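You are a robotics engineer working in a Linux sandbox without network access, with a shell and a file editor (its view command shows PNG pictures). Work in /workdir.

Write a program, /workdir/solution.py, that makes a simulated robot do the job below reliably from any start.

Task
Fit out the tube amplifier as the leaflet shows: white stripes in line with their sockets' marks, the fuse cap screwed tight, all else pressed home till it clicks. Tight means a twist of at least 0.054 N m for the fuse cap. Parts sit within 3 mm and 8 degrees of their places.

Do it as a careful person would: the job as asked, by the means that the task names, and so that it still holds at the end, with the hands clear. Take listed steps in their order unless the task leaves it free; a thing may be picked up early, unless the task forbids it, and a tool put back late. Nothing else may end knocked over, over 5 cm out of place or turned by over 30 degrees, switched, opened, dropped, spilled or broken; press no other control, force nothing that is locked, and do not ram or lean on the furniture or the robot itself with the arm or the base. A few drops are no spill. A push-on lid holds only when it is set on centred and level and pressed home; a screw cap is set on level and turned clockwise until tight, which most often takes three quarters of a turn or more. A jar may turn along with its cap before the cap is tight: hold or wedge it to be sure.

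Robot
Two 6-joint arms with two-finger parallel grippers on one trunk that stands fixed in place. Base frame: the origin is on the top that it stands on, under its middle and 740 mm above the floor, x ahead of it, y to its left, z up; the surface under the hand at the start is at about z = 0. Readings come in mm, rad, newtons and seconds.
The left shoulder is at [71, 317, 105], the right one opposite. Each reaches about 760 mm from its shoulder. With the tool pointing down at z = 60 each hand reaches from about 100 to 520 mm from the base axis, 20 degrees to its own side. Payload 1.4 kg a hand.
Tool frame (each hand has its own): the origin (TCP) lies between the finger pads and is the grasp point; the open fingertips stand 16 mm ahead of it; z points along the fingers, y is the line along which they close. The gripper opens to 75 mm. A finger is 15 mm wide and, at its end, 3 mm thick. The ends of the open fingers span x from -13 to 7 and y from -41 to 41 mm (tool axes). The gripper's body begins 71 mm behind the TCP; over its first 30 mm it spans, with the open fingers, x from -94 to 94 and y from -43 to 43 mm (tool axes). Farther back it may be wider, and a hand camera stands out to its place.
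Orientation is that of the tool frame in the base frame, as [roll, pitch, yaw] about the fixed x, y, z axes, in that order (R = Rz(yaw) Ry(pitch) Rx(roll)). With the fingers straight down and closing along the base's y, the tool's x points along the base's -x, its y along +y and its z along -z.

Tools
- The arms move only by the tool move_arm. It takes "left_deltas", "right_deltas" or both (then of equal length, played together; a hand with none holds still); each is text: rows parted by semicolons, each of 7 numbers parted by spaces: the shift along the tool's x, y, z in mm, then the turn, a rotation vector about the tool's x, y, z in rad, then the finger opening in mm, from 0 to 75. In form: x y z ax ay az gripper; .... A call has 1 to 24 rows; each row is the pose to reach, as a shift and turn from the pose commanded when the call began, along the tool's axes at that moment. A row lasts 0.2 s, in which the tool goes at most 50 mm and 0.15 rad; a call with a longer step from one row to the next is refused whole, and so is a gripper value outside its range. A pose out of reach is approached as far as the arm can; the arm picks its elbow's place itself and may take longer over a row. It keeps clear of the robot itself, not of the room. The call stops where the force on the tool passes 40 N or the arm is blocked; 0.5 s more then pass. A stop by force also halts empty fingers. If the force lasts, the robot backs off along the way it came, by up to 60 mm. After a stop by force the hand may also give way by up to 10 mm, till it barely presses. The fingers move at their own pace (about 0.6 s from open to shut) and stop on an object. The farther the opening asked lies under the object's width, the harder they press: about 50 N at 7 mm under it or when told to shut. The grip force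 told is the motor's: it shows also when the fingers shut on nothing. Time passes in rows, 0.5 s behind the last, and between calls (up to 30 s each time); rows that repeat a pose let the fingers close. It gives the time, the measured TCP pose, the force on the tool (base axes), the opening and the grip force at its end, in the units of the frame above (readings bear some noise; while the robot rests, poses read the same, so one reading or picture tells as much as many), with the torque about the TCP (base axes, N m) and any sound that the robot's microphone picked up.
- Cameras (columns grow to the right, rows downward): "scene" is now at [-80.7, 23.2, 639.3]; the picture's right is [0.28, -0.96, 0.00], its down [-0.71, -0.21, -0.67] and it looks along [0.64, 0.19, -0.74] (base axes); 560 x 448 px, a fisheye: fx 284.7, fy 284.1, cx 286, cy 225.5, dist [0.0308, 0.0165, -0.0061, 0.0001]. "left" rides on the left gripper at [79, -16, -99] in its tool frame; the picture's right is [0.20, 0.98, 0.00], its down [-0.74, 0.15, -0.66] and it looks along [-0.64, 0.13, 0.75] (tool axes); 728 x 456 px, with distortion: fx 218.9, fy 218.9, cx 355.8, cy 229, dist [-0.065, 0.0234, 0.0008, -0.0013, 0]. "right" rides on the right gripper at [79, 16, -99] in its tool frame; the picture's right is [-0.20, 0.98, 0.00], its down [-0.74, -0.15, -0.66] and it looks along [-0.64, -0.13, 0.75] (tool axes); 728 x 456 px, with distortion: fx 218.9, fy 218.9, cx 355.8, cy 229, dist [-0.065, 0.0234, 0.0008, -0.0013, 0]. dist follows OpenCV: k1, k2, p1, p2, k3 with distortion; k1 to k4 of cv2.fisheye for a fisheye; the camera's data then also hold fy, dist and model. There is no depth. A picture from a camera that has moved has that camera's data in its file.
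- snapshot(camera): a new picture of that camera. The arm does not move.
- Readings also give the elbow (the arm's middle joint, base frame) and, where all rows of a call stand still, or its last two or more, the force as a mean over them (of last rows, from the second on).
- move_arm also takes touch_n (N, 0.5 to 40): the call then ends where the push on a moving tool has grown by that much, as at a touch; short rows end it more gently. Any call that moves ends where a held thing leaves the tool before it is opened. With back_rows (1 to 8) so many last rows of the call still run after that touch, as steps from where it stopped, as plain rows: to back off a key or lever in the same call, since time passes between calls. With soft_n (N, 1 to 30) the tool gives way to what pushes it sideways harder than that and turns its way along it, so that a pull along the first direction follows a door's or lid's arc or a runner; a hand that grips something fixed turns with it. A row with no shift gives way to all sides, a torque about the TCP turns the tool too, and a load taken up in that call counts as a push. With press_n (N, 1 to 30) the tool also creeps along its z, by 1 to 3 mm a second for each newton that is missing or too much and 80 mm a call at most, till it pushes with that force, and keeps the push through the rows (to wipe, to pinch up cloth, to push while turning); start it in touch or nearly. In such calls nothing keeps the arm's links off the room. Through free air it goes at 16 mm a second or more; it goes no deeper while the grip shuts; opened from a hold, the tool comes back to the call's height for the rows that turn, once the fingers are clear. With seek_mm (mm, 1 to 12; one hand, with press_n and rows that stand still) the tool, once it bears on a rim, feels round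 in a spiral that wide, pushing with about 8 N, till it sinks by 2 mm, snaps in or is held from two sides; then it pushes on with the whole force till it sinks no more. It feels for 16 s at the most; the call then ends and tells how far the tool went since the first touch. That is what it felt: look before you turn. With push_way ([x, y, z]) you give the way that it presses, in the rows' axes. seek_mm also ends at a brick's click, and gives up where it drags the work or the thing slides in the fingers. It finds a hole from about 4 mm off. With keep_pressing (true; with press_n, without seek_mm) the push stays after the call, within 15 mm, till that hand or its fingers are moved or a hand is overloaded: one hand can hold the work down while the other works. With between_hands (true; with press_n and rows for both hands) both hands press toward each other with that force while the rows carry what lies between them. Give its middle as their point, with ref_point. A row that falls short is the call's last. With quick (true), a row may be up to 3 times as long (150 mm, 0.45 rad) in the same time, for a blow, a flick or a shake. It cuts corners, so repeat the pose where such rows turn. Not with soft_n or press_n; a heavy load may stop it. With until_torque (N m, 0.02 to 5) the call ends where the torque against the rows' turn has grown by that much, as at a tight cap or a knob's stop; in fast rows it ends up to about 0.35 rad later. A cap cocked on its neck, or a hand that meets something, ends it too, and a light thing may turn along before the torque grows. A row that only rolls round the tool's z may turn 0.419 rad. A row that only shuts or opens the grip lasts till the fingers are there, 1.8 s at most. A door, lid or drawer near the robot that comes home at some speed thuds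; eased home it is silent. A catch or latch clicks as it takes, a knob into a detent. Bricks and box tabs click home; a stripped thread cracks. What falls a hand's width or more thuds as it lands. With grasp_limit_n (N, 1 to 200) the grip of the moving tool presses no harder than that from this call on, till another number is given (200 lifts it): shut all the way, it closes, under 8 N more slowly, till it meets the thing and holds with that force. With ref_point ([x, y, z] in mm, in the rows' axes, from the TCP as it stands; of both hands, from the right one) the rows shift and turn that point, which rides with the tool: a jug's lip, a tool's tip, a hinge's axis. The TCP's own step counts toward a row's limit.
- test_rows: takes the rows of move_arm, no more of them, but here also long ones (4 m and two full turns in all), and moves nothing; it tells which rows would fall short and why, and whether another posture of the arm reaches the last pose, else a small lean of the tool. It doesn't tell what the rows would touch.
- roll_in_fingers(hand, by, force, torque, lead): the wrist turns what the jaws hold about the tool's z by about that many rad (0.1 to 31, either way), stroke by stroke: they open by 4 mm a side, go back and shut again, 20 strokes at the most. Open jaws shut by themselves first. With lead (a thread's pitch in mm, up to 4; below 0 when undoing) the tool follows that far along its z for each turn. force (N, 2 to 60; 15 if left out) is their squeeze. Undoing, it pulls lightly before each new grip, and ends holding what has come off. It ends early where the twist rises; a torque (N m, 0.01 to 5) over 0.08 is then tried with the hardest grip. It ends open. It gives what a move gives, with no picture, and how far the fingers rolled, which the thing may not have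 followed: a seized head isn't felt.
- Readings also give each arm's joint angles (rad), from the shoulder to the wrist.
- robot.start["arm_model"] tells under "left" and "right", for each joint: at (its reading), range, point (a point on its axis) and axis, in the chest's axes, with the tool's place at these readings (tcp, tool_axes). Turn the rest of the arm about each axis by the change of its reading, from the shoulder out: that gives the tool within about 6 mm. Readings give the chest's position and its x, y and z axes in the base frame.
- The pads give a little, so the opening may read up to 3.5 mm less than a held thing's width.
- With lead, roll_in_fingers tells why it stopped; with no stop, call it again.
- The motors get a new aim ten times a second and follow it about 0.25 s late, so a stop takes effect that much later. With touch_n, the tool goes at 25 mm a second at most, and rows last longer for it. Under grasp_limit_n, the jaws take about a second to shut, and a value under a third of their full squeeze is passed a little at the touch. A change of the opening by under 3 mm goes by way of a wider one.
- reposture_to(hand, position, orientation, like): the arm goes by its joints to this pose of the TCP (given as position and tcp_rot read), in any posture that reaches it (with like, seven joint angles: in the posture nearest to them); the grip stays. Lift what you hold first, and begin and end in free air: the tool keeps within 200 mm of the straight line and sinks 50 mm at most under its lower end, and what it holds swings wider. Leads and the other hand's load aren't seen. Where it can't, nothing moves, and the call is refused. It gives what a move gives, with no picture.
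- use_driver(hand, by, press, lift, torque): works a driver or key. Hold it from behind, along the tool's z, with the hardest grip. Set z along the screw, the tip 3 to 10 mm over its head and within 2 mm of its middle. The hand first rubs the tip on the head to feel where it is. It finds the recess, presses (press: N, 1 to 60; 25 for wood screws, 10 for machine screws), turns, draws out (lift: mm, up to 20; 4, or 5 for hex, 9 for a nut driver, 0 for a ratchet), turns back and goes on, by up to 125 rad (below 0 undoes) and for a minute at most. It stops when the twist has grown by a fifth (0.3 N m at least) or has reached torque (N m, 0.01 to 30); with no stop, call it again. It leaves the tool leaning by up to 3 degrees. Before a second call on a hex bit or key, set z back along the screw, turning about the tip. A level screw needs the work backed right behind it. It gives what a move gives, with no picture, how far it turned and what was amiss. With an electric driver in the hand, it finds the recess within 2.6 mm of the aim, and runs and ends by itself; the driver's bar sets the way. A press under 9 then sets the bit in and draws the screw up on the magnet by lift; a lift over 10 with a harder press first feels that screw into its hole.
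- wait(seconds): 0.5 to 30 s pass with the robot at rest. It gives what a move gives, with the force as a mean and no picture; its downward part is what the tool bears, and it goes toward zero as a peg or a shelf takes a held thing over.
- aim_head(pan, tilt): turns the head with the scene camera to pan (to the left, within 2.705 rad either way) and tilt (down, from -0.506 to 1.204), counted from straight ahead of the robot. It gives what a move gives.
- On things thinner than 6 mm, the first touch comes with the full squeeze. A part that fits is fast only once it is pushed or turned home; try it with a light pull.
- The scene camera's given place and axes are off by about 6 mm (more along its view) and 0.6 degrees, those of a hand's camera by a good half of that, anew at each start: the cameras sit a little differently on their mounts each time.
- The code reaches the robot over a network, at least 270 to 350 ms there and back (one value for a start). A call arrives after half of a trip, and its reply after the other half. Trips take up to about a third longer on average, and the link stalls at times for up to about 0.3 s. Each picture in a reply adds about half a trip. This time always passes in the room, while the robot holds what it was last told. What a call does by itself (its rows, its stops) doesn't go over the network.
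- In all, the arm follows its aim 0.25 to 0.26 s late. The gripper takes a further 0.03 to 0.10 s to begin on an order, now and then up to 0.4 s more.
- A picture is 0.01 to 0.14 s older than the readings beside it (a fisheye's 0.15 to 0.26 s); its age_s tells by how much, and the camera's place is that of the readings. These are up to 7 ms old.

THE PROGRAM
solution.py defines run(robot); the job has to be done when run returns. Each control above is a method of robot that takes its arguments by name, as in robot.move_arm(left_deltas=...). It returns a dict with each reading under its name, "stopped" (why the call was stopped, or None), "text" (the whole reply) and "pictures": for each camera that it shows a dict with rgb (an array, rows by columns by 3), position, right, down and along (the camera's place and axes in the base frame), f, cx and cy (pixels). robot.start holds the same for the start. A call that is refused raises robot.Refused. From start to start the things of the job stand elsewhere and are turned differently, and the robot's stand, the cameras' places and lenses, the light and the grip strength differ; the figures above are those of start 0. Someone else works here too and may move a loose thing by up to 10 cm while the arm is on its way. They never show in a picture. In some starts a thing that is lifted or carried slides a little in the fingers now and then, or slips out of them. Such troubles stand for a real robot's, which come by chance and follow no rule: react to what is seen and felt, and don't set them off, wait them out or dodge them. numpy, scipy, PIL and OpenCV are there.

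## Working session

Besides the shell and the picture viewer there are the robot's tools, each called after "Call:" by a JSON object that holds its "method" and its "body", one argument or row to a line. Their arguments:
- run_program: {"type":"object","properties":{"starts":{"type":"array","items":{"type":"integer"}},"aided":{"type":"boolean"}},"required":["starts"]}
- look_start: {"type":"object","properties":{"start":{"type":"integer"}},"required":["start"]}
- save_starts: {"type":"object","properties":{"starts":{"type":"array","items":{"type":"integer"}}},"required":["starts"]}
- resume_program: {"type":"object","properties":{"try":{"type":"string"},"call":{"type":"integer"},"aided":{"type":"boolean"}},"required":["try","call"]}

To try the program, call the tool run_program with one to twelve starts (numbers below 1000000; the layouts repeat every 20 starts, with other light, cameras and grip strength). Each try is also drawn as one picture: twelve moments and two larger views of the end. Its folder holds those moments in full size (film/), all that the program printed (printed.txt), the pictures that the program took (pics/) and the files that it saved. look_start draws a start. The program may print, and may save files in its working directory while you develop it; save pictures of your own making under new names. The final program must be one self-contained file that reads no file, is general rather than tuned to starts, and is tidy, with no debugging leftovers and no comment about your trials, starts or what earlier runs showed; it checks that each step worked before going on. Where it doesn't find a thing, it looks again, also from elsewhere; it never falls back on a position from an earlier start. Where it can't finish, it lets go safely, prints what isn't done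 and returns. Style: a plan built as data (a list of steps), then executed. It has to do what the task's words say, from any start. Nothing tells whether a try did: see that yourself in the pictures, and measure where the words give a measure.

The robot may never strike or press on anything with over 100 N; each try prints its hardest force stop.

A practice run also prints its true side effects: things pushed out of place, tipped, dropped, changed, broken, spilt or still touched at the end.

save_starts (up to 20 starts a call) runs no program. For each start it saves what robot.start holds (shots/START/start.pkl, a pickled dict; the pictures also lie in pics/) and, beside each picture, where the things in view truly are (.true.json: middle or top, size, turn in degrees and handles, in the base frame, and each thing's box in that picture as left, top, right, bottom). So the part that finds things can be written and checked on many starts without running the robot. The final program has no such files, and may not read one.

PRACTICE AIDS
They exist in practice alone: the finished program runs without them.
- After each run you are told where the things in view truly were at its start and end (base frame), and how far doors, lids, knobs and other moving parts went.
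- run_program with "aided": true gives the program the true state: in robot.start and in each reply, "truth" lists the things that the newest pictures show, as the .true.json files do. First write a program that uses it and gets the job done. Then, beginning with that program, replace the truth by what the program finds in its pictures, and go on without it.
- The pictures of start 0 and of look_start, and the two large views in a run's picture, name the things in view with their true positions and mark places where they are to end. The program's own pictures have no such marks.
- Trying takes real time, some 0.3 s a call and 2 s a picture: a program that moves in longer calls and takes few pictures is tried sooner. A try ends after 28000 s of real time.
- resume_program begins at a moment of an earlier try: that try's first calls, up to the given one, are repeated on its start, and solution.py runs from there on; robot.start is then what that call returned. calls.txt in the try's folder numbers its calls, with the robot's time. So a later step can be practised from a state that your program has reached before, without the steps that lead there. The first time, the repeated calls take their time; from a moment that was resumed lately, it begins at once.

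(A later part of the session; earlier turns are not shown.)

```bash
cd /workdir && cat src/c_kit.py src/d_arm.py
```

```text
# ---------------------------------------------------------------- the kit (x to the back, y to the left)

def cap_of(radius, base, rise, pieces=4):
    """The profile of a rounded top."""
    return [(radius * np.cos(a), base + rise * np.sin(a)) for a in np.linspace(0, np.pi / 2, pieces + 1)[1:]]


DECK = 46.
BOARD = 8.
FUSE_HOLDER, PILOT = (-60, 110.2), (-60.2, 45)
SHAFTS = [(-60, -20), (-60, -80)]
SMALL_SOCKETS = [(-9, 115.2), (-9, 63.1), (-9, 11)]
OCTAL_SOCKETS = [(54, 30), (54, -30), (-3, -45), (-11, -108)]

CHASSIS = [
    Block((-83.7, 83.7), (-138.8, 138.8), (0, DECK), 't'),
    Block((41.3, 67.3), (73.7, 133.3), (DECK, 107.6), 'tub'), Block((31, 77), (79, 128), (DECK, 103), ''),
    Block((41.2, 67.1), (-133, -79.4), (DECK, 94.8), 'tub'), Block((31, 77), (-128, -85), (DECK, 90), ''),
    Round([(7.8, DECK), (7.8, 65.9)], [(7.8, DECK), (7.8, 65.9), (4.65, 65.9)], at=FUSE_HOLDER),
    Round([(8.75, DECK), (8.75, 55.6)], [(8.75, DECK), (8.75, 55.6), (5.6, 55.6)], at=PILOT),
    *[Round([(2.85, 49), (2.85, 61.3)], [(2.85, 61.3)], at=at) for at in SHAFTS],
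    *[Round([(12.5, DECK), (12.5, 59.6)], [(12.5, DECK)], [(11.8, 59.6)], at=at) for at in SMALL_SOCKETS],
    *[Round([(16.3, DECK), (16.3, 57.1)], [(16.3, DECK), (16.3, 57.1), (5.8, 57.1)], at=at) for at in OCTAL_SOCKETS]]
LEFT_TRAY = [
    Block((-49.6, 249.5), (-119.5, 119.5), (0, BOARD), 't'), Block((-48.1, -33.9), (-42.7, 42.7), (7.9, 8.1), 't'),
    Block((54.8, 85.2), (-85.2, 85.2), (BOARD, 16), 't'), Block((-13.1, 13.1), (-43.1, -16.9), (BOARD, 15.8), 't'),
    Block((-11.6, 11.6), (78.4, 101.6), (BOARD, 19.8), 't')]
RIGHT_TRAY = [
    Block((-64.6, 234.5), (-119.5, 119.5), (0, BOARD), 't'), Block((-63.1, -48.9), (-42.7, 42.7), (7.9, 8.1), 't'),
    Block((66.5, 103.2), (-103, 103), (BOARD, 21.8), 't')]


class Kind:
    """A kind of part; its frame has the origin at its foot and, if it has one, the white stripe towards -x.

    The fingers take it at grip_at above its foot, where it is width thick, with force newtons.
    Over the chassis its foot is free above free_at, meets the socket at rim_at and is home at home_at.
    """

    def __init__(self, solids, width, grip_at, force, free_at, rim_at, home_at, keyed=False, most_lean=65):
        self.solids, self.width, self.grip_at, self.force = solids, width, grip_at, force
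        self.free_at, self.rim_at, self.home_at = free_at, rim_at, home_at
        self.keyed, self.most_lean = keyed, most_lean
        self.height = max(s.profile[-1, 1] for s in solids)
        self.radius = max(s.profile[:, 0].max() for s in solids)


def cylinder(radius, bottom, top, **more):
    return Round([(radius, bottom), (radius, top)], [(radius, bottom), (radius, top)], **more)


def octal(base_top, body, width, grip_at):
    solids = [Round([(4, 0), (4, 11.9)], sides=False), cylinder(BASE_RADIUS, 11.9, base_top), *body]
    return Kind(solids, width, grip_at, 30, 57.1, 57.1, 47, keyed=True)


BASE_RADIUS = 15.65
FUSE = Kind([Round([(3.05, 0), (3.05, 31), (2.7, 31.5)], [(3.1, 0), (3.1, 5.8), (3.1, 26.2), (2.75, 31.45)])],
            6.2, 31, 12, 66, 66, 46)
BULB = Kind([cylinder(4.3, 1, 12.4), Round([(5.45, 15), (5.45, 22.5)] + cap_of(5.45, 22.5, 5.5, 3), clear=True)],
            11, 22.5, 15, 55.6, 55.6, 46)
DOME = Kind([Round([(11.8, 0), (11.8, 9)], [(11.9, .5)]),
             Round([(11.3, 9), (11.3, 28)] + cap_of(11.3, 28, 10), [(11.35, 9)])],
            22.5, 20, 22, 74, 55.6, 46)
CAP = Kind([Round([(11.25, 0), (11.3, 22.4), (9, 24)], [(11.25, .6), (11.15, 22.4)])],
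           22.5, 14, 20, 78, 66, 63, most_lean=0)
CAP_TIGHT_AT, PITCH = 60., 1.3
KNOB = Kind([Round([(13.4, 0), (13.4, 18), (9.7, 20.3)], [(13.4, .55), (13.45, 18), (7.9, 20.25)])],
            26.5, 13, 25, 61.3, 61.3, 49)
SMALL_TUBE = Kind([Round([(6, 0), (6, 8)], sides=False),
                   Round([(5, 19), (5, 37)], [(8.5, 18.4), (8.5, 37.6)], sides=False),
                   Round([(10.3, 8), (10.3, 43)] + cap_of(10.3, 43, 9) + [(1, 55)], [(10.35, 8.55)], clear=True)],
                  20.6, 30, 22, 59.6, 55, 47)
SHIELD = Kind([Round([(14.7, 0), (14.6, 60.2)], [(14.7, .3), (14.6, 60), (4.7, 60.6)])],
              29.2, 42, 25, 102, 59.6, 46)
RECTIFIER = octal(33, [Round([(9, 45), (9, 68)], [(12.2, 44.1), (12.2, 71.7)], sides=False),
                       Round([(14.4, 34), (14.4, 77)] + cap_of(14.4, 77, 10), clear=True)], 28.6, 60)
CAPACITOR = octal(33.4, [cylinder(17.45, 33.2, 85.9)], 34.8, 62)
OUTPUT_TUBE = octal(33.5, [Round([(9.5, 49), (9.5, 80)], [(11.7, 48), (11.7, 83.4)], sides=False),
                           Round([(15, 35), (15.8, 40), (19.3, 61), (19.3, 72), (13.4, 87), (13.3, 100), (5, 108)],
                                 clear=True)], 38.6, 66)


class Station:
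    """The chassis or a tray, standing level on the table, somewhere within area (x and y ranges)."""

    def __init__(self, name, solids, area):
        self.name, self.solids, self.area, self.pose = name, solids, area, np.eye(4)


class Part:
    """A loose part: its pose is given in its station's frame, its seat in the chassis's."""

    def __init__(self, name, kind, station, place, socket, yaw=0.):
        self.name, self.kind, self.station = name, kind, station
        self.pose, self.seat = flat_pose(*place, np.radians(yaw)), flat_pose(*socket, kind.home_at)
        self.came_from, self.fitted = (station, self.pose), False
        self.in_holder = kind not in (DOME, CAP, KNOB, SHIELD)

    def in_base(self):
        return self.station.pose @ self.pose


class Bench:
    """What stands on the table. The parts begin in their trays' holders; pictures confirm or correct that."""

    def __init__(self):
        self.chassis = Station('chassis', CHASSIS, ((160, 500), (-60, 340)))
        left = Station('left tray', LEFT_TRAY, ((90, 400), (280, 640)))
        right = Station('right tray', RIGHT_TRAY, ((90, 400), (-440, -60)))
        self.stations, self.fixtures = [self.chassis, left, right], []
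        parts = [
            Part('bulb', BULB, left, (0, -30, BOARD), PILOT),
            Part('fuse', FUSE, left, (0, 90, BOARD), FUSE_HOLDER),
            Part('dome', DOME, left, (0, -90, BOARD), PILOT),
            Part('fuse cap', CAP, left, (0, 30, BOARD), FUSE_HOLDER),
            Part('knob 1', KNOB, right, (0, 40, BOARD), SHAFTS[0]),
            Part('knob 2', KNOB, right, (0, -40, BOARD), SHAFTS[1]),
            Part('rectifier', RECTIFIER, right, (85, 85, 10), OCTAL_SOCKETS[0], 35),
            Part('capacitor', CAPACITOR, right, (85, 25, 10), OCTAL_SOCKETS[1], -50),
            Part('output tube 1', OUTPUT_TUBE, right, (85, -85, 10), OCTAL_SOCKETS[3], 60),
            Part('output tube 2', OUTPUT_TUBE, right, (85, -30, 10), OCTAL_SOCKETS[2], -25)]
        for k, (y, socket) in enumerate(zip((-70, 0, 70), SMALL_SOCKETS[::-1])):
            parts.append(Part(f'small tube {k + 1}', SMALL_TUBE, left, (70, y, 10), socket))
            parts.append(Part(f'shield {k + 1}', SHIELD, left, (140, y, BOARD), socket))
        self.parts = {part.name: part for part in parts}

    def parts_at(self, station, but=()):
        return [(p.pose, p.kind.solids) for p in self.parts.values() if p.station is station and p not in but]

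    def ground(self, places):
        """The height of the table, or of the flat of a station, at these places."""
        heights = np.zeros(len(places))
        for station in self.stations:
            local = apply(inverse(station.pose), np.c_[places, heights])[:, :2]
            for block in (s for s in station.solids if isinstance(s, Block)):
                over = ((local > block.lo[:2]) & (local < block.hi[:2])).all(1)
                heights[over] = np.maximum(heights[over], block.hi[2])
        return heights

    def obstacles(self, but=()):
        found = [(s.pose, s.solids) for s in self.stations] + self.fixtures
        return found + [(p.in_base(), p.kind.solids) for p in self.parts.values() if p.station and p not in but]


# ---------------------------------------------------------------- the gripper (tool frame)

# One finger's corners and the edges that its own camera sees; y counts from its inner face.
FINGER = np.array([(6.5, 0, 17), (-7, 0, 16), (6.5, 2.5, 17), (-7, 2.5, 16), (6.6, 7.5, -12), (-30, 7.5, -12),
                   (7, 1, -52), (7, 25, -52), (-64, 25, -52), (7, 25, -70), (7, 1, -70), (-80, 2, -70), (-80, 25, -70)])
FINGER_EDGES = [((6.54, 2.82, 14.4), (6.61, 7.23, -10.35)), ((6.62, 8.13, -13.35), (6.79, 21.35, -45.34)),
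                ((-8.23, -.08, 12.24), (-39.95, 1.5, -23.57)), ((3.5, .16, 16.09), (-5.44, -.12, 14.34))]
PAD = np.array([-.5, 0, 8.])      # the middle of the grip
PALM = np.array([(x, y, z) for x in (8, -94) for y in (-48, 48) for z in (-66, -100)], float)


def fingers(opening):
    return [(FINGER + (0, opening / 2, 0)) * (1, side, 1) for side in (1, -1)]


def finger_edges(opening):
    rows = []
    for side in (1, -1):
        for ends in FINGER_EDGES:
            a, b = (np.array(ends) + (0, opening / 2, 0)) * (1, side, 1)
            t = np.linspace(0, 1, int(np.linalg.norm(b - a) / 1.2))[:, None]
            rows.append(np.c_[a + t * (b - a), 0 * t + unit(b - a), 0 * t])
    return np.vstack(rows)


def hand_balls(opening, camera):
    """Balls (centre, radius) that fill the fingers, the palm, the wrist and the camera."""
    finger = []
    for z in np.arange(14, -66, -6.):
        back, thick = np.interp(-z, (-16, 70), (-7, -80)), np.interp(-z, (-17, 12, 52), (2.5, 7.5, 25))
        r = max(thick / 2, 2.)
        count = max(2, int((6.5 - back) / (2 * r + 3)) + 1)
        finger += [(x, opening / 2 + r, z, r) for x in np.linspace(6.5 - r, back + r, count)]
        finger += [(x, opening / 2 + y, z, 2) for x in (4.5, back - 1) for y in (2, 2 * r - 1) if r > 3]
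    body = [(x, y, -84, 18) for x in (-9, -32, -55, -78) for y in (-32, -11, 11, 32)]
    body += [(x, y, -71, 4) for x, y in grid((-92, 6, 14), (-45, 45, 15)) if x in (-92, 6) or abs(y) == 45]
    wrist = [(-44, 0, -125, 36), (-44, 0, -165, 40), (-90, 0, -165, 36)]
    stalk = [(*(camera * (1 - t) + t * np.array([-20, 0, -120])), 9) for t in np.linspace(.2, .9, 5)]
    finger = np.array(finger)
    return np.vstack([finger, finger * (1, -1, 1, 1), body, wrist, stalk, (*camera, 21)])


def stripe_angle(picture, view):
    """By how much the white stripe on an octal base is turned from where view has it; None if it doesn't show."""
    eye = inverse(view)[:3, 3]
    angles = np.arctan2(eye[1], eye[0]) + np.radians(np.arange(-76, 76.1, .5))
    points = np.stack(np.broadcast_arrays(BASE_RADIUS * np.cos(angles), BASE_RADIUS * np.sin(angles),
                                          np.arange(14, 30.)[:, None]), 2)
    white = np.percentile(picture.colours(picture.project(apply(view, points))).min(2), 30, axis=0)
    smooth = np.convolve(white, np.ones(21) / 21, 'same')
    rise = smooth - np.maximum(np.roll(smooth, 26), np.roll(smooth, -26))
    k = 26 + np.argmax(rise[26:-26])
    if rise[k] < 20:
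        return None
    near = slice(k - 22, k + 23)
    weight = np.clip((white[near] - smooth[k]) / rise[k] + .7, 0, .4)
    return wrap(weight @ angles[near] / weight.sum() - np.pi)


def part_balls(kind):
    """Balls that fill a part."""
    r = kind.radius
    return np.array([(0, 0, z, r) for z in np.linspace(.6 * r, kind.height - .6 * r, int(kind.height / r) + 1)])


def clearance(tools, balls, obstacles):
    """For each tool pose, the least gap between the balls and the table or an obstacle."""
    centres = balls[:, :3] @ tools[:, :3, :3].transpose(0, 2, 1) + tools[:, None, :3, 3]
    gaps = centres[..., 2] - balls[:, 3]
    radii = np.broadcast_to(balls[:, 3], gaps.shape)
    low = gaps < 200
    points, radii, least = centres[low], radii[low], gaps[low]
    for T, solids in obstacles:
        local = apply(inverse(T), points)
        near = np.flatnonzero(np.hypot(local[:, 0], local[:, 1]) < (320 if isinstance(solids[0], Block) else 140))
        for s in solids:
            least[near] = np.minimum(least[near], s.distance(local[near]) - radii[near])
    gaps[low] = least
    return gaps.min(1)


# ---------------------------------------------------------------- the arms

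JOINTS = [0, 1, 3, 4, 5, 6]                              # the six of the seven readings that move
FRICTION = np.array([3., 7., 4., 4., 5., 4.5]) / 1000    # rad by which a moving joint trails its aim
EASE = .2                                                # rad by which a hand in free air may lean to reach
STIFFNESS = np.array([80., 80., 80., 10., 10., 10.])     # N m per rad between a joint and its aim


def leaning(place, heading, lean):
    """A tool pose: the fingers point down and, by lean, towards heading; they close level."""
    return pose(place, turn((0, 0, heading)) @ turn((0, -lean, 0)) @ np.diag([-1., 1., -1.]))


def heading_of(tools):
    return np.arctan2(-tools[..., 0, 1], tools[..., 1, 1])


def between(a, b, count):
    """count poses from a (left out) to b, on a straight line."""
    way = turn_vector(a[:3, :3].T @ b[:3, :3])
    return [pose(a[:3, 3] + t * (b[:3, 3] - a[:3, 3]), a[:3, :3] @ turn(t * way))
            for t in np.arange(1, count + 1) / count]


class Kinematics:
    """An arm's geometry; joint angles and poses come in stacks."""

    def __init__(self, model, chest):
        self.at, self.limits = np.array(model['at'])[JOINTS], np.array(model['range'])[JOINTS]
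        self.points, self.axes = np.array(model['point'])[JOINTS] + chest, unit(np.array(model['axis'])[JOINTS])
        u, _, vt = np.linalg.svd(np.array(model['tool_axes']).T)
        self.tool = pose(np.array(model['tcp']) + chest, u @ vt)
        self.base = self.points[0]

    def forward(self, q):
        """Tool poses and Jacobians (base frame)."""
        q = np.atleast_2d(q)
        T = np.tile(np.eye(4), (len(q), 1, 1))
        axes, points = [], []
        for axis, point, angle in zip(self.axes, self.points, (q - self.at).T):
            axes.append(T[:, :3, :3] @ axis)
            points.append(T[:, :3, :3] @ point + T[:, :3, 3])
            link = np.tile(np.eye(4), (len(q), 1, 1))
            link[:, :3, :3] = Rotation.from_rotvec(angle[:, None] * axis).as_matrix()
            link[:, :3, 3] = point - link[:, :3, :3] @ point
            T = T @ link
        T = T @ self.tool
        axes, points = np.stack(axes, 1), np.stack(points, 1)
        return T, np.concatenate([np.cross(axes, T[:, None, :3, 3] - points), axes], 2).transpose(0, 2, 1)

    def bearing(self, place):
        return np.arctan2(place[..., 1] - self.base[1], place[..., 0] - self.base[0])

    def solve(self, tools, near=None):
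        """Joint angles for these poses, and whether they reach them."""
        tools = np.array(tools).reshape(-1, 4, 4)
        q = np.tile([0, .3, 1.5, .9, 1.57, 0] if near is None else near, (len(tools), 1))
        if near is None:
            q[:, 0] = self.bearing(tools[:, :3, 3]) * self.axes[0, 2]
        for _ in range(25):
            T, J = self.forward(q)
            twist = Rotation.from_matrix(tools[:, :3, :3] @ T[:, :3, :3].transpose(0, 2, 1)).as_rotvec()
            miss = np.c_[tools[:, :3, 3] - T[:, :3, 3], 200 * twist]
            if np.abs(miss).max() < .005:
                break
            J[:, 3:] *= 200
            Jt = J.transpose(0, 2, 1)
            step = np.linalg.solve(Jt @ J + 30 * np.eye(6), Jt @ miss[..., None])[..., 0]
            q = q + step / np.maximum(1, np.abs(step).max(1, keepdims=True) / .5)
        return q, np.abs(miss).max(1) < .5

    def room(self, q):
        """How far the joints stay from their ends, and the elbow from being straight."""
        return (np.minimum(q - self.limits[:, 0], self.limits[:, 1] - q) - (0, 0, .25, 0, 0, 0)).min(1)


class Trouble(Exception):
    """A step did not work."""


class Lost(Trouble):
    """A station is not where it was."""

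    def __init__(self, station):
        super().__init__(f'the {station.name} is not where it was')
        self.station = station


class Arm:
    """One arm. Its true pose is that of the joints' readings plus their offsets, with a local correction."""

    def __init__(self, robot, name):
        self.robot, self.name = robot, name
        self.kin = Kinematics(robot.start['arm_model'][name], np.array(robot.start['chest position']))
        self.offsets, self.local, self.sag = np.zeros(6), np.eye(4), np.zeros(6)
        self.held, self.snaps = None, 0
        self.taken = self.hold = np.eye(4)      # the held part's pose in the tool: as gripped, and as last seen
        self.note(robot.start)
        self.aim, self.opening = self.joints.copy(), min(self.width, 75.)
        self.mount = inverse(self.read) @ Picture(robot.start['pictures'][name]).told
        self.mount_known = False

    def note(self, reply):
        axes = Rotation.from_euler('xyz', reply[self.name + '_tcp_rot']).as_matrix()
        self.read = pose(reply[self.name + '_position'], axes)
        self.joints = self.kin.solve(self.read, np.array(reply[self.name + '_joint angles'])[JOINTS])[0][0]
        self.width, self.twist = reply[self.name + '_grip_width'], reply[self.name + '_torque'][2]
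        self.snaps += any(line.startswith('heard') and ('snap' in line or 'click' in line)
                          for line in reply.get('text', '').splitlines())

    def modelled(self):
        """The tool's pose by the joint offsets alone."""
        return self.kin.forward(self.joints + self.offsets)[0][0]

    @property
    def tool(self):
        return self.modelled() @ self.local

    def joints_for(self, tools):
        """The joint readings at which the tool truly has these poses, and the room left to the joints' ends."""
        q, reached = self.kin.solve(np.array(tools).reshape(-1, 4, 4) @ inverse(self.local))
        return q - self.offsets, np.where(reached, self.kin.room(q - self.offsets), -1.)

    def outward(self, tools, lean):
        """These poses with the fingers leaning further away from the arm's base."""
        bearing, result = self.kin.bearing(tools[..., :3, 3]), tools.copy()
        axis = np.stack([np.sin(bearing), -np.cos(bearing), 0 * bearing], -1)
        result[..., :3, :3] = Rotation.from_rotvec(lean * axis).as_matrix() @ tools[..., :3, :3]
        return result

    def eased(self, tool, most=EASE):
        """A pose in free air, leaning outward as far as the wrist needs to reach it."""
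        tries = [self.outward(tool, lean) for lean in np.arange(0, most + .01, .04)]
        room = self.joints_for(tries)[1]
        return tries[np.argmax(np.minimum(room, .08))]

    def play(self, aims, opening=None, **options):
        """Sends the joints through these aims, a row each, or more rows where one would be too long."""
        self.opening = self.opening if opening is None else min(opening, 75.)
        aims = np.array([self.aim, *aims])
        poses, rows = self.kin.forward(aims)[0], []
        for a, b, start, end in zip(aims, aims[1:], poses, poses[1:]):
            way = step_of(inverse(start) @ end)
            count = int(max(np.linalg.norm(way[:3]) / 38, np.linalg.norm(way[3:]) / .125)) + 1
            rows += list(np.linspace(a, b, count + 1)[1:])
        for first in range(0, len(rows), 24):
            chunk = rows[first:first + 24]
            start, *poses = self.kin.forward([self.aim, *chunk])[0]
            text = '; '.join('%.3f %.3f %.3f %.5f %.5f %.5f %.2f' % (*step_of(inverse(start) @ T), self.opening)
                             for T in poses)
            try:
                reply = self.robot.move_arm(**{self.name + '_deltas': text}, **options)
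            except self.robot.Refused as refusal:
                raise Trouble(f'a move of the {self.name} hand was refused: {refusal}')
            self.note(reply)
            stop = reply['stopped'] or next((key for key in reply if 'out of reach' in key), None)
            self.aim = self.joints.copy() if stop else chunk[-1]
            if stop:
                raise Trouble(stop)
            if self.held and not self.grips(self.held.kind):
                raise Trouble(f'the {self.held.name} left the fingers')

    def line(self, goal, pace, start=None):
        """Joint angles along a straight line to a true pose, pace mm apart at most."""
        start = self.tool if start is None else start
        way = step_of(inverse(start) @ goal)
        count = int(max(np.linalg.norm(way[:3]) / pace, np.linalg.norm(way[3:]) / .1)) + 1
        q, room = self.joints_for(between(start, goal, count))
        if room.min() < 0:
            raise Trouble(f"a place is out of the {self.name} hand's reach")
        return q

    def glide(self, goal, pace=6.):
        """Goes straight to a true pose; joints that move are led by their friction."""
        path = self.line(goal, pace)
        change = path[-1] - self.joints
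        lead = np.where(np.abs(change) > .003, np.sign(change) * FRICTION + self.sag, self.aim - self.joints)
        self.play(np.vstack([path, path[-1], path[-1]]) + lead)

    def miss(self, goal):
        """How far the tool is from a pose: sideways and in height."""
        miss = (goal - self.tool)[:3, 3]
        return np.hypot(*miss[:2]), abs(miss[2])

    def approach(self, goal, along=-UP, within=.7, tries=3):
        """Comes to a true pose along a direction.

        Each joint first backs off, then runs one way only: so its friction is known, and it can go straight on.
        """
        q, beyond = self.joints_for([goal, pose(4 * along) @ goal])[0]
        way = np.where(beyond > q, 1., -1.)
        back = way * (2 * FRICTION + .006)
        for _ in range(tries):
            top = self.eased(pose(-max((goal - self.tool)[:3, 3] @ along, 0) * along) @ goal)
            across, lead = self.line(top, 8.), way * FRICTION + self.sag
            turning = across[-1] - np.outer([1, 1, .6, .3, .1], back)
            self.play(np.vstack([across - back, turning, self.line(goal, 6., top), q, q]) + lead)
            self.sag = np.clip(self.sag + .6 * (self.aim - self.joints - lead), -.016, .016)
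            sideways, height = self.miss(goal)
            if sideways < within and height < 1 + within:
                break

    def pushing(self, force, point):
        """By how much the aims must lead the joints for the tool to push with just this force at this point."""
        J, lever = self.kin.forward(self.joints + self.offsets)[1][0], point - self.tool[:3, 3]
        return J.T @ np.r_[force, np.cross(lever, force)] / 1000 / STIFFNESS

    def relax(self):
        """Takes the load off the joints."""
        self.play(np.linspace(self.aim, self.joints + self.sag, 5)[1:])

    def shut(self, force):
        self.play([self.joints + self.sag] * 6, 0., grasp_limit_n=force)

    def open(self, opening):
        self.held = None
        self.play([self.aim] * 3, opening)

    def grips(self, kind):
        """Whether the shut fingers have something as thick as this kind between them."""
        return kind.width - 4 < self.width < kind.width + 2.5

    def picture(self):
        picture = Picture(self.robot.snapshot(camera=self.name)['pictures'][self.name])
        if not self.mount_known and self.width > 60:
            self.find_mount(picture)
        for points in fingers(self.width) + [PALM]:
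            picture.cover(apply(inverse(self.mount), points), 2)
        return picture

    def find_mount(self, picture):
        """Finds where the camera sits on the gripper, from the open fingers' edges."""
        view, root, edges = inverse(self.mount), np.diag(spread(4., .25)), finger_edges(self.width)
        fit = Fit(picture, view, lambda _: edges, root, search(picture, view, lambda _: edges, root, (4., 2.5, 1.5)))
        if fit.support > .6:
            self.mount, self.mount_known = inverse(fit.view), True

    def balls(self, opening):
        """Balls that fill the hand and what it holds."""
        if not self.held:
            return hand_balls(opening, self.mount[:3, 3])
        load = part_balls(self.held.kind)
        return np.vstack([hand_balls(self.width, self.mount[:3, 3]), np.c_[apply(self.hold, load[:, :3]), load[:, 3]]])
```

```bash
cd /workdir && cat src/e_cell.py
```

```text
# ---------------------------------------------------------------- seeing and moving

SEEN = .45      # the share of a model's edges that a picture must show for the thing to count as found


class Cell:
    """The robot at its bench. Sightings refine the stations' poses and the arms' joint offsets."""

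    def __init__(self, robot):
        self.robot, self.bench = robot, Bench()
        self.left, self.right = self.arms = [Arm(robot, 'left'), Arm(robot, 'right')]
        self.bench.fixtures = [(flat_pose(*arm.kin.base[:2]), [cylinder(58, 0, 135)]) for arm in self.arms]
        self.bench.fixtures.append((flat_pose(-20, 0), [cylinder(35, 0, 700)]))
        joints = np.radians([1., 1.5, 1.5, 2., 2., 3.])
        self.doubt = np.diag(np.r_[joints, joints, np.zeros(9)] ** 2)

    # ---- the scene camera

    def locate(self, station, picture):
        """Looks for a station in a picture of the scene camera; tells whether it is there."""
        shown, camera = [(np.eye(4), station.solids)] + self.bench.parts_at(station), inverse(picture.told)

        def edges_at(view):
            return seen_edges(shown, [], inverse(view)[:3, 3], 4.)

        places = grid((*station.area[0], 12), (*station.area[1], 12), (-.7, .7, .07))
        rows = edges_at(camera @ flat_pose(*places[:, :2].mean(0)))
        scores = sweep(picture, camera @ flat_poses(places), rows, picture.nearness(3.))
        fine, found = picture.nearness(1.2), []
        for place in best_places(places, scores, 6, 25):
            views = camera @ flat_poses(place + grid((-12, 12, 3), (-12, 12, 3), (-.08, .08, .02)))
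            view = views[np.argmax(sweep(picture, views, edges_at(views[len(views) // 2]), fine, 300))]
            view = Fit(picture, view, edges_at, np.diag(spread(4., (.4, .4, 1.2))), sigmas=(1.5, 1., .7)).view
            found.append((sweep(picture, view[None], edges_at(view), fine, 1000)[0], picture.told @ view))
        score, T = max(found, key=lambda f: f[0])
        if score > .38:
            station.pose, k = flat_pose(*T[:2, 3], 0, yaw_of(T)), 12 + 3 * self.bench.stations.index(station)
            self.doubt[k:k + 3], self.doubt[:, k:k + 3] = 0, 0
            self.doubt[k:k + 3, k:k + 3] = np.diag([8., 8., np.radians(1.)]) ** 2
        return score > .38

    def locate_all(self, stations, picture=None):
        """Finds these stations with the scene camera, turning the head and the arms aside for another view."""
        for view in [None] * bool(picture) + [(.2, 1., 0), (.6, .9, .5), (-.2, .9, .5), (.2, .8, 1.)]:
            if view:
                if view[2]:
                    for arm in self.arms:
                        self.park(arm, view[2])
                self.robot.aim_head(pan=view[0], tilt=view[1])
                picture = Picture(self.robot.snapshot(camera='scene')['pictures']['scene'])
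            stations = [station for station in stations if not self.locate(station, picture)]
            if not stations:
                return
        raise Trouble('the %s is not to be seen' % stations[0].name)

    # ---- the hands' cameras

    def sighting_slopes(self, arm, station):
        """How the tool's pose in a station (as a step of the tool) depends on the offsets and that station's pose."""
        slopes, tool = np.zeros((6, 21)), arm.modelled()
        J, back = arm.kin.forward(arm.joints + arm.offsets)[1][0], tool[:3, :3].T
        i, j = 6 * self.arms.index(arm), 12 + 3 * self.bench.stations.index(station)
        slopes[:, i:i + 6] = np.vstack([back @ J[:3], back @ J[3:]])
        slopes[:, j:j + 3] = -carried(inverse(tool) @ station.pose, np.eye(6)[:, [0, 1, 5]])
        return slopes

    def learn(self, arm, station, tool_in_station):
        """A Kalman step for the joint offsets and the stations' poses."""
        slopes = self.sighting_slopes(arm, station)
        miss = step_of(inverse(arm.modelled()) @ station.pose @ tool_in_station)
        gain = self.doubt @ slopes.T @ np.linalg.inv(slopes @ self.doubt @ slopes.T + np.diag(spread(2., .7) ** 2))
        change = gain @ miss
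        self.doubt = self.doubt - gain @ slopes @ self.doubt
        for k, each in enumerate(self.arms):
            each.offsets = each.offsets + change[6 * k:6 * k + 6]
        for each, (x, y, yaw) in zip(self.bench.stations, change[12:].reshape(3, 3)):
            each.pose = each.pose @ flat_pose(x, y, 0, yaw)

    def sight(self, arm, station, picture, but=(), fresh=False):
        """Finds the station in a hand's picture and corrects the tool's pose by it; fresh: after a long way."""
        shown = [(np.eye(4), station.solids)] + self.bench.parts_at(station, but)
        tool = inverse(station.pose) @ arm.tool
        blockers = [(p.pose, p.kind.solids) for p in but if p.station is station]
        if arm.held:
            blockers.append((tool @ arm.hold, arm.held.kind.solids))
        slopes = self.sighting_slopes(arm, station)
        doubt = np.diag(spread(2., .8) ** 2) + (slopes @ self.doubt @ slopes.T if fresh else 0)
        root, view = carried(tool, np.linalg.cholesky(doubt)), inverse(tool @ arm.mount)

        def edges_at(view):
            return seen_edges(shown, blockers, inverse(view)[:3, 3])

        fit = Fit(picture, view, edges_at, root)
        for wider, count, good in ((1.5, 2500, .66 if fresh else .58), (3., 12000, .55)):
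            if fit.support < good:
                start = search(picture, view, edges_at, wider * root, count=count)
                fit = max(fit, Fit(picture, view, edges_at, wider * root, start), key=lambda f: f.support)
        if fit.support > SEEN and fit.count > 100:
            tool = inverse(arm.mount @ fit.view)
            if fresh:
                self.learn(arm, station, tool)
            arm.local = inverse(arm.modelled()) @ station.pose @ tool
            return fit
        return None

    def look(self, arm, station, but=(), fresh=False):
        """Takes a picture and corrects the tool's pose by the station in it."""
        for _ in range(2):
            picture = arm.picture()
            if self.sight(arm, station, picture, but, fresh):
                return picture
        raise Lost(station)

    def fit_part(self, arm, picture, part, at, root, start=None):
        """Fits a part near a pose in the base frame; returns the fit and the pose that it gives."""
        camera, back = arm.tool @ arm.mount, inverse(at)
        around = [(back @ s.pose, s.solids) for s in self.bench.stations]
        others = [(back @ p.in_base(), p.kind.solids) for p in self.bench.parts.values()
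                  if p.station and p is not part and p.seat[:2, 3].tolist() != part.seat[:2, 3].tolist()
                  and not any(s.clear for s in p.kind.solids)]

        def edges_at(view):
            return seen_edges([(np.eye(4), part.kind.solids)], others, inverse(view)[:3, 3], 1., around)

        view = inverse(camera) @ at
        fit = Fit(picture, view, edges_at, root, start and start(view, edges_at))
        return fit, camera @ fit.view

    def confirm(self, arm, picture, part):
        """Whether the part is where it is thought to be; corrects its place a little."""
        root = np.diag(spread((1.5, 1.5, .4), (.7, .7, .01)))
        fit, at = self.fit_part(arm, picture, part, part.in_base(), root)
        if part.in_holder:
            return fit.support > .3
        if fit.support > SEEN:
            middle = np.array([0, 0, part.kind.grip_at])
            shift = apply(at, middle) - apply(part.in_base(), middle)
            part.pose = inverse(part.station.pose) @ pose(shift * (1, 1, 0)) @ part.in_base()
        return fit.support > SEEN

    def find(self, arm, picture, part, within=140):
        """Looks for a part that stands somewhere near its last place; tells whether it was found."""
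        camera, last = arm.tool @ arm.mount, part.in_base()
        places = last[:2, 3] + grid((-within, within, 2.5), (-within, within, 2.5))
        for other in self.bench.parts.values():
            if other.station and other is not part:
                apart = np.linalg.norm(places - other.in_base()[:2, 3], axis=1)
                places = places[apart > other.kind.radius + part.kind.radius - 3]
        towards = camera[:2, 3] - places
        places = np.c_[places, np.arctan2(towards[:, 1], towards[:, 0]), self.bench.ground(places)]
        rows = seen_edges([(np.eye(4), part.kind.solids)], [], np.array([110., 0, 130]), 1.)
        views = inverse(camera) @ flat_poses(places[:, :3], places[:, 3])
        scores = sweep(picture, views, rows, picture.nearness(2.), 100)
        root, best = np.diag(spread((2.5, 2.5, .5), (.7, .7, .01))), (SEEN + .05, None)
        for x, y, _, z in best_places(places, scores, 8, 6):
            fit, at = self.fit_part(arm, picture, part, flat_pose(x, y, z, yaw_of(last)), root)
            if fit.count > 40 and fit.support > best[0]:
                best = fit.support, flat_pose(*at[:2, 3], z, yaw_of(last))
        if best[1] is not None:
            part.pose, part.in_holder = inverse(part.station.pose) @ best[1], False
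        return best[1] is not None

    def see_hold(self, arm, picture):
        """Corrects the held part's pose in the fingers by the picture, also if it has slid."""
        part, at = arm.held, arm.tool @ arm.taken
        pad = inverse(arm.taken) @ pose(PAD)
        pad[:3, :3] = turn((0, 0, np.arctan2(-pad[0, 1], pad[1, 1])))
        firm = carried(pad, np.diag(spread((.45, .25, .3), (.3, .7, .01))))
        loose = carried(pad, np.diag(spread((2., .4, 5.), (.4, 3., .01))))
        fit, found = self.fit_part(arm, picture, part, at, firm)
        slid, moved = self.fit_part(arm, picture, part, at, loose,
                                    lambda view, edges_at: search(picture, view, edges_at, loose, (3., 1.5), 1200))
        if slid.count > 100 and slid.support > .6 and fit.support < .4:
            fit, found = slid, moved
            arm.taken = inverse(arm.tool) @ found
        if fit.support > .5 and fit.count > 40:
            arm.hold = inverse(arm.tool) @ found
        if part.kind.keyed:
            angle = stripe_angle(picture, inverse(arm.mount) @ arm.hold)
            if angle is not None and abs(angle) > .25:
                arm.hold, arm.taken = (T @ flat_pose(0, 0, 0, angle) for T in (arm.hold, arm.taken))
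        return fit

    # ---- ways through free air

    def obstacles(self, arm, but=()):
        other = self.arms[arm is self.left].tool
        hand = flat_pose(*apply(other, (-20, 0, -90))[:2], other[2, 3]), [cylinder(80, -20, 300)]
        return self.bench.obstacles(but) + [hand]

    def route(self, arm, goal, opening, wanted=18.):
        """Joint angles along a way to goal that keeps the hand and its load clear of all that is known."""
        start, end = arm.joints, arm.joints_for(goal)[0][0]
        balls, obstacles = arm.balls(opening), self.obstacles(arm)

        def shortfall(stops):
            stops = np.array(stops)
            lengths = np.linalg.norm(np.diff(arm.kin.forward(stops)[0][:, :3, 3], axis=0), axis=1)
            along = np.r_[0, np.cumsum(lengths + 150 * np.abs(np.diff(stops, axis=0)).max(1) + 1e-6)]
            t = np.union1d(np.linspace(0, along[-1], max(8, int(along[-1] / 22))), along)
            q = np.stack([np.interp(t, along, column) for column in stops.T], 1)
            gaps = clearance(arm.kin.forward(q + arm.offsets)[0], balls, obstacles)
            need = np.minimum(wanted, np.minimum(gaps[0] - 1 + .1 * t, gaps[-1] - 1 + .1 * (t[-1] - t)))
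            return np.maximum(need - gaps, 0).max()

        def raised(tool, rise, back):
            bearing = arm.kin.bearing(tool[:3, 3])
            q, room = arm.joints_for(arm.eased(pose((-back * np.cos(bearing), -back * np.sin(bearing), rise)) @ tool, .8))
            return q[0] if room[0] > .05 else None

        best, here = (shortfall([start, end]), [start, end]), arm.tool
        top = max(here[2, 3], goal[2, 3])
        for rise, back in [(0, 0), (30, 0), (60, 0), (30, 50), (90, 0), (60, 70), (120, 0), (100, 110), (150, 50)]:
            if best[0] <= 0:
                break
            vias = [raised(T, top + rise - T[2, 3], back) for T in (here, goal)]
            if all(q is not None for q in vias):
                best = min(best, (shortfall([start, *vias, end]), [start, *vias, end]), key=lambda b: b[0])
        if best[0] > wanted - 6:
            raise Trouble(f'there is no clear way for the {arm.name} hand')
        return best[1]

    def travel(self, arm, goal, opening=None):
        """Takes the hand through free air to a true pose."""
        arm.local, arm.sag = np.eye(4), arm.sag / 2
        if arm.joints_for(goal)[1][0] < .01:
            raise Trouble(f"a place is out of the {arm.name} hand's reach")
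        narrow = min(opening or 75., arm.opening)
        stops = self.route(arm, goal, narrow)
        aims, last = [], arm.kin.forward(arm.aim)[0][0]
        for a, b in zip(stops, stops[1:]):
            angles = np.linspace(a, b, 80)
            for q, T in zip(angles, arm.kin.forward(angles)[0]):
                way = step_of(inverse(last) @ T)
                if np.linalg.norm(way[:3]) > 28 or np.linalg.norm(way[3:]) > .105:
                    aims.append(q)
                    last = T
            aims.append(b)
            last = T
        arm.play(aims + aims[-1:] * 2, narrow)
        if opening and opening > narrow:
            arm.open(opening)

    def stand(self, arm, bearing, reach, height):
        """A pose for the hand, at a bearing from the arm's base that counts towards the arm's own side."""
        bearing = bearing if arm is self.left else -bearing
        x, y = arm.kin.base[:2] + reach * np.array([np.cos(bearing), np.sin(bearing)])
        return arm.eased(leaning((x, y, height), bearing, .1), .9)

    def park(self, arm, further=0.):
        """Takes an empty hand up and aside, unless it is there."""
        goal = self.stand(arm, .8 + further, 220, 190)
        if np.linalg.norm((goal - arm.tool)[:3, 3]) > 30:
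            self.travel(arm, goal, 75.)

    def survey(self):
        """Finds the stations, then lets each hand see the chassis and its tray from above."""
        chassis, *trays = self.bench.stations
        self.locate_all(self.bench.stations, Picture(self.robot.start['pictures']['scene']))
        for arm in self.arms:
            arm.glide(arm.eased(pose(max(165 - arm.tool[2, 3], 1) * UP) @ arm.tool, .6), 15.)
        for arm, tray in zip(self.arms, trays):
            for station, aim in ((tray, (40, 0, 0)), (chassis, (-50, 40 if arm is self.left else -130, 0))):
                place = apply(station.pose, aim)
                for back, height in ((30, 165), (70, 180)):
                    bearing = arm.kin.bearing(place)
                    reach = max(np.linalg.norm((place - arm.kin.base)[:2]) - back, 180)
                    self.travel(arm, self.stand(arm, bearing if arm is self.left else -bearing, reach, height), 75.)
                    if self.sight(arm, station, arm.picture(), fresh=True) and arm.mount_known:
                        break
        self.park(self.right)
```

```bash
cd /workdir && cat src/f_work.py src/g_run.py
```

```text
# ---------------------------------------------------------------- the work

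SPARE = 8.              # mm between the part and each open finger
ROW = np.radians(6)     # the cap's turn in one row
TIGHT = .15             # N m of twist, well above the wrist's friction plus what the cap needs


def backed(tools, kind):
    """Tool poses drawn back along the fingers till these are clear of a part that they had between them."""
    lean = np.arccos(np.clip(-tools[..., 2, 2], -1, 1))
    way = 17 + np.minimum((kind.height - kind.grip_at + 4) / np.maximum(np.cos(lean), .1),
                          (kind.radius + 14) / np.maximum(np.sin(lean), .1))
    result = tools.copy()
    result[..., :3, 3] -= way[..., None] * tools[..., :3, 2]
    return result


def grips_of(kind):
    """Tool poses in a part's frame, by lean and by heading."""
    leans, headings = np.radians(np.arange(0, kind.most_lean + 1, 5)), np.radians(np.arange(0, 360, 10))
    tools = np.array([[leaning((0, 0, 0), heading, lean) for heading in headings] for lean in leans])
    tools[..., :3, 3] = kind.grip_at * UP - tools[..., :3, :3] @ PAD
    return tools


class Fitter(Cell):
    """Takes the parts from their trays to their sockets."""

    # ---- choosing

    def rate(self, arm, part, tools, lift):
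        """How good these tool poses are for taking or leaving the part: clear of all else, and easy to reach."""
        flat = tools.reshape(-1, 4, 4)
        aside = np.abs(wrap(heading_of(flat) - arm.kin.bearing(flat[:, :3, 3])))
        scores, ok = np.full(len(flat), -np.inf), np.flatnonzero((aside < 2) & (flat[:, 2, 2] < -.2))
        back, room = backed(flat, part.kind), np.ones(len(flat))
        for choices in ([flat], [pose(lift * UP) @ flat], [back, arm.outward(back, EASE - .05)]):
            if len(ok):
                room[ok] = np.minimum(room[ok], np.max([arm.joints_for(poses[ok])[1] for poses in choices], 0))
                ok = ok[room[ok] > .08]
        if len(ok):
            balls, obstacles = hand_balls(part.kind.width + 2 * SPARE, arm.mount[:3, 3]), self.bench.obstacles([part])
            tips, rest = balls[balls[:, 2] > -12], balls[balls[:, 2] <= -12]
            gaps = np.array([clearance(flat[ok], tips, obstacles) + 3,
                             np.minimum(clearance(flat[ok], rest, obstacles), clearance(back[ok], balls, obstacles) - 2)])
            reach = np.linalg.norm(flat[ok, :2, 3] - arm.kin.base[:2], axis=1)
            scores[ok] = (np.minimum(gaps - 12, 0) + 4 * np.minimum(gaps - 6, 0)).sum(0) - 4 * aside[ok] - (reach / 300) ** 2
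            scores[ok] -= 80 * np.maximum(.28 - room[ok], 0)
        return scores.reshape(tools.shape[:-2])

    def rate_seat(self, arm, part, tools):
        """Like rate, at the part's socket; a short reach is stiffer, and a stripe should face the camera."""
        chassis, kind = self.bench.chassis.pose, part.kind
        scores = self.rate(arm, part, tools, kind.free_at - kind.home_at + 8)
        scores -= (np.linalg.norm(tools[..., :2, 3] - arm.kin.base[:2], axis=-1) / 300) ** 2
        if kind.keyed:
            scores -= 10 * np.maximum(np.abs(wrap(heading_of(tools) - yaw_of(chassis))) - 1., 0)
        return scores

    def choose_grip(self, part):
        """The arm, and the tool's pose in the part's frame, that serve best both to take the part and to fit it."""
        grips, choices = grips_of(part.kind), []
        for arm in self.arms:
            take = self.rate(arm, part, part.in_base() @ grips, 22)
            if np.isfinite(take).any():
                put = self.rate_seat(arm, part, self.bench.chassis.pose @ part.seat @ grips)
                total = take + (put if part.kind.keyed else put.max(1, keepdims=True))
                total -= np.arange(len(grips))[:, None]
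                best = np.unravel_index(np.argmax(total), total.shape)
                choices.append((total[best], arm, grips[best]))
        score, arm, grip = max(choices, key=lambda c: c[0], default=(-np.inf, None, None))
        if score < -90:
            raise Trouble(f'there is no way to grip the {part.name}')
        return arm, grip

    def choose_turn(self, arm, part):
        """The turn in its seat that suits the held part best."""
        if part.kind.keyed:
            return 0.
        turns = np.radians(np.arange(0, 360, 10))
        seats = self.bench.chassis.pose @ part.seat @ flat_poses(np.c_[0 * turns, 0 * turns, turns])
        return turns[np.argmax(self.rate_seat(arm, part, seats @ inverse(arm.hold)))]

    # ---- taking

    def take(self, part):
        """Picks the part up, unless a hand has it; returns that arm."""
        for arm in self.arms:
            if arm.held is part:
                return arm
        for _ in range(4):
            arm, grip = self.choose_grip(part)
            self.park(self.arms[arm is self.left])
            self.travel(arm, arm.eased(backed(part.in_base() @ grip, part.kind)), part.kind.width + 2 * SPARE + 2)
            picture = self.look(arm, part.station, [part], fresh=True)
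            if self.confirm(arm, picture, part) and self.close_in(arm, part, grip):
                return self.grasp(arm, part)
            self.hunt(arm, part)
        raise Trouble(f'the {part.name} is never where it was seen')

    def close_in(self, arm, part, grip):
        """Brings the open fingers round the part; backs out and says so if the part is gone."""
        along = (part.in_base() @ grip)[:3, 2]
        arm.approach(part.in_base() @ grip, along, tries=1)
        if not self.confirm(arm, self.look(arm, part.station, [part]), part):
            arm.glide(arm.eased(backed(arm.tool, part.kind)))
            return False
        sideways, height = arm.miss(part.in_base() @ grip)
        if sideways > .9 or height > 1.5:
            arm.approach(part.in_base() @ grip, along, within=.9)
        return True

    def grasp(self, arm, part):
        """Shuts the fingers on the part, notes how it sits in them, and lifts it."""
        kind = part.kind
        arm.shut(kind.force)
        if not arm.grips(kind):
            raise Trouble(f'the fingers did not get the {part.name}')
        self.look(arm, part.station, [part])
        hold = inverse(arm.tool) @ part.in_base()
        arm.taken = arm.hold = pose((0, -apply(hold, kind.grip_at * UP)[1], 0)) @ hold
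        part.came_from, arm.held, part.station = (part.station, part.pose), part, None
        arm.glide(pose(22 * UP) @ arm.tool, 4.)
        return arm

    def hunt(self, arm, part):
        """Looks for a part that is not at its place: from here, then from higher up and from both sides."""
        place = part.in_base()[:3, 3]
        bearing, reach = arm.kin.bearing(place), np.linalg.norm((place - arm.kin.base)[:2])
        side = 1 if arm is self.left else -1
        for view in (None, (0, 40), (.3, 0), (-.3, 0), (0, -40)):
            if view:
                out = np.clip(reach - view[1], 190, 430)
                self.travel(arm, self.stand(arm, side * bearing + view[0], out, 150), 75.)
            if self.find(arm, self.look(arm, part.station, [part], fresh=bool(view)), part):
                return
        raise Trouble(f'the {part.name} is not to be found')

    # ---- fitting

    def seated(self, arm, part, turned, height, off=(0, 0)):
        """The tool's pose with the held part upright on its socket's axis, the foot at this height."""
        x, y = part.seat[:2, 3] + off
        return self.bench.chassis.pose @ flat_pose(x, y, height, turned) @ inverse(arm.hold)

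    def foot(self, arm, part):
        """How far the held part's foot is beside its socket's axis, and its height."""
        foot = (inverse(self.bench.chassis.pose) @ arm.tool @ arm.hold)[:3, 3]
        return np.hypot(*(foot - part.seat[:3, 3])[:2]), foot[2]

    def line_up(self, arm, part, turned, height, off=(0, 0), within=.7):
        """Brings the held part over its socket, by sight."""
        for _ in range(3):
            arm.approach(self.seated(arm, part, turned, height, off), within=within)
            self.see_hold(arm, self.look(arm, self.bench.chassis))
            goal = self.seated(arm, part, turned, height, off)
            error = step_of(inverse(goal @ arm.hold) @ arm.tool @ arm.hold)
            if np.hypot(*error[:2]) < 1.3 * within and np.linalg.norm(error[3:]) < .035:
                return

    def sink(self, arm, part, turned, off, slack):
        """Lowers the lined-up part in short steps; where it sticks, pushes harder and stirs. Tells if it got home."""
        kind, lead, snaps, force = part.kind, arm.aim - arm.joints, arm.snaps, 0.
        for _ in range(16):
            height = self.foot(arm, part)[1]
            entered, lower = height < kind.rim_at - 2.5, max(min(height, kind.rim_at + 1) - 3.5, kind.home_at - 1)
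            if force > (16 if entered else 5):
                return False
            goals = [self.seated(arm, part, turned, z, off) for z in np.linspace(height, lower, 4)[1:]]
            if force:
                radius = 1.5 if entered else 1 + .8 * force
                for angle in np.arange(9) * np.pi / 4:
                    stir = off + radius * np.array([np.cos(angle), np.sin(angle)])
                    goals.append(self.seated(arm, part, turned + .06 * kind.keyed * np.sin(2 * angle), lower, stir))
            aims = arm.joints_for(goals + goals[2:3] * 2)[0] + lead
            push = arm.pushing(-force * UP, (arm.tool @ arm.hold)[:3, 3])
            arm.play(aims + np.outer(np.minimum(np.arange(1, len(aims) + 1) / 3, 1) if force < 3 else np.ones(len(aims)), push))
            aside, now = self.foot(arm, part)
            if now < kind.home_at + slack if slack else arm.snaps > snaps:
                return True
            if aside > 4:
                return False
            if now > height - 1.2:
                force += 2.5 if force < 5 else 4
        return False

    def insert(self, arm, part, turned, slack=None):
        """Carries the held part to its socket and gets it home: till it clicks, or else to within slack mm."""
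        kind, chassis = part.kind, self.bench.chassis
        self.travel(arm, arm.eased(self.seated(arm, part, turned, kind.free_at + 16)))
        self.see_hold(arm, self.look(arm, chassis, fresh=True))
        if kind.free_at > kind.rim_at + 6:
            self.line_up(arm, part, turned, kind.free_at + 4, within=1.)
        for radial, across in ((0, 0), (0, 0), (1.7, 0), (-1.7, 0), (0, 1.5), (0, -1.5)):
            off = (turn(heading_of(inverse(chassis.pose) @ arm.tool) * UP) @ (radial, across, 0))[:2]
            self.line_up(arm, part, turned, kind.rim_at + 4, off)
            if self.sink(arm, part, turned, off, slack):
                return
            arm.relax()
            arm.glide(pose((kind.rim_at + 6 - self.foot(arm, part)[1]) * UP) @ arm.tool, 3.)
            self.see_hold(arm, self.look(arm, chassis))
        raise Trouble(f'the {part.name} does not go home')

    def let_go(self, arm, part, height):
        """Opens the fingers from a part that is in its socket, with its foot at this height."""
        arm.relax()
        part.station, part.pose = self.bench.chassis, pose((height - part.kind.home_at) * UP) @ part.seat
        arm.open(part.kind.width + 2 * SPARE - 4)

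    def leave(self, arm, part, height):
        """Lets go of a part that is home, draws back and looks at it."""
        self.let_go(arm, part, height)
        arm.glide(arm.eased(backed(arm.tool, part.kind)), 8.)
        picture = self.look(arm, self.bench.chassis, [part])
        self.fit_part(arm, picture, part, part.in_base(), np.diag(spread((.3, .3, 1.), (.5, .5, .01))))
        part.fitted = True

    def press_in(self, part):
        arm = self.take(part)
        self.insert(arm, part, self.choose_turn(arm, part))
        self.leave(arm, part, part.kind.home_at)

    def drop_in(self, part):
        arm = self.take(part)
        self.insert(arm, part, self.choose_turn(arm, part), slack=3.5)
        self.leave(arm, part, part.kind.home_at)

    def choose_stroke(self, arm, part):
        """The longest clockwise run of turns in its seat, a row apart, through which the hand can take the cap."""
        turns = -ROW * np.arange(120)
        seats = self.bench.chassis.pose @ part.seat @ flat_poses(np.c_[0 * turns, 0 * turns, turns])
        scores = self.rate(arm, part, seats @ inverse(arm.hold), 25)
        for rows in range(24, 5, -3):
            worst = [scores[k:k + rows + 1].min() for k in range(60)]
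            if max(worst) > -14:
                return turns[np.argmax(worst):][:rows + 1]
        raise Trouble('there is no room to turn the cap')

    def turn_cap(self, arm, part, turns, height):
        """One stroke with the cap in the fingers; tells whether the twist rose and stayed up."""
        lead = arm.sag + arm.pushing(-1.5 * UP, (arm.tool @ arm.hold)[:3, 3])
        aims, risen = arm.joints_for([self.seated(arm, part, t, height - 1) for t in turns[1:]])[0] + lead, False
        while len(aims):
            rows = 1 if risen else 3
            arm.play(aims[:rows])
            if arm.twist > (TIGHT if risen else 2 * TIGHT):
                return True
            aims, risen = aims[rows:], arm.twist > TIGHT
        return False

    def screw_on(self, part):
        """Sets the cap on and turns it clockwise, stroke by stroke, till it is tight."""
        arm, kind, chassis = self.take(part), part.kind, self.bench.chassis
        turns = self.choose_stroke(arm, part)
        self.insert(arm, part, turns[0], slack=1.5)
        height, sweep_angle = kind.home_at, turns[0] - turns[-1]
        for _ in range(int(26 / sweep_angle)):
            tight = self.turn_cap(arm, part, turns, height)
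            height = max(height - PITCH * sweep_angle / (2 * np.pi), CAP_TIGHT_AT)
            if tight:
                return self.leave(arm, part, CAP_TIGHT_AT)
            self.let_go(arm, part, height)
            arm.play(arm.joints_for([self.seated(arm, part, t, height) for t in turns[::-1]])[0])
            self.look(arm, chassis, [part])
            arm.approach(self.seated(arm, part, turns[0], height), within=.8, tries=2)
            arm.shut(30)
            if not arm.grips(kind):
                raise Trouble('the cap is not on its holder')
        raise Trouble('the cap does not get tight')

    # ---- troubles

    def recover(self, part, trouble):
        """Gets the hands into free air after a trouble, and finds a lost station again."""
        for arm in self.arms:
            if arm.held and not arm.grips(arm.held.kind):
                part.station, part.pose = part.came_from
                arm.held = None
            arm.relax()
            if not arm.held and arm.opening == 0:
                arm.open(part.kind.width + 2 * SPARE - 3)
            if arm.tool[2, 3] < 150:
                arm.glide(arm.eased(pose(30 * UP) @ arm.tool if arm.held else backed(arm.tool, part.kind), .5))
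        if isinstance(trouble, Lost):
            for arm in self.arms:
                self.park(arm)
            self.locate_all([trouble.station])

    def put_back(self, arm):
        """Sets a held part down where it was taken."""
        part, (station, place) = arm.held, arm.held.came_from
        self.travel(arm, arm.eased(pose(25 * UP) @ station.pose @ place @ inverse(arm.hold)))
        for height in (16, 16, 1):
            self.look(arm, station)
            arm.approach(pose(height * UP) @ station.pose @ place @ inverse(arm.hold))
        part.station, part.pose = station, place
        arm.open(part.kind.width + 2 * SPARE - 3)
        arm.glide(arm.eased(backed(arm.tool, part.kind)), 8.)

    def carry_out(self, action, part):
        """Does one step of the plan, and tries again after a trouble."""
        for tries_left in (2, 1, 0):
            try:
                return getattr(self, action)(part)
            except Trouble as trouble:
                print(f'{part.name}: {trouble}')
                self.recover(part, trouble)
                if not tries_left:
                    raise

    def finish(self):
        """Leaves the hands empty and clear."""
        for arm in self.arms:
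            try:
                if arm.held:
                    self.put_back(arm)
                self.park(arm)
            except Trouble as trouble:
                print(f'while clearing the {arm.name} hand: {trouble}')
# ---------------------------------------------------------------- the plan, in the leaflet's order

PLAN = [
    ('press_in', 'bulb'), ('drop_in', 'fuse'),
    ('press_in', 'dome'), ('screw_on', 'fuse cap'),
    ('press_in', 'knob 1'), ('press_in', 'knob 2'),
    ('press_in', 'small tube 1'), ('press_in', 'small tube 2'), ('press_in', 'small tube 3'),
    ('press_in', 'shield 1'), ('press_in', 'shield 2'), ('press_in', 'shield 3'),
    ('press_in', 'rectifier'),
    ('press_in', 'capacitor'),
    ('press_in', 'output tube 1'), ('press_in', 'output tube 2')]


def run(robot):
    fitter = Fitter(robot)
    try:
        fitter.survey()
        for action, name in PLAN:
            fitter.carry_out(action, fitter.bench.parts[name])
    except Trouble as trouble:
        print('Giving up:', trouble)
    fitter.finish()
    missing = [name for _, name in PLAN if not fitter.bench.parts[name].fitted]
    print('Not done: ' + ', '.join(missing) if missing else 'The amplifier is fitted out.')
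```

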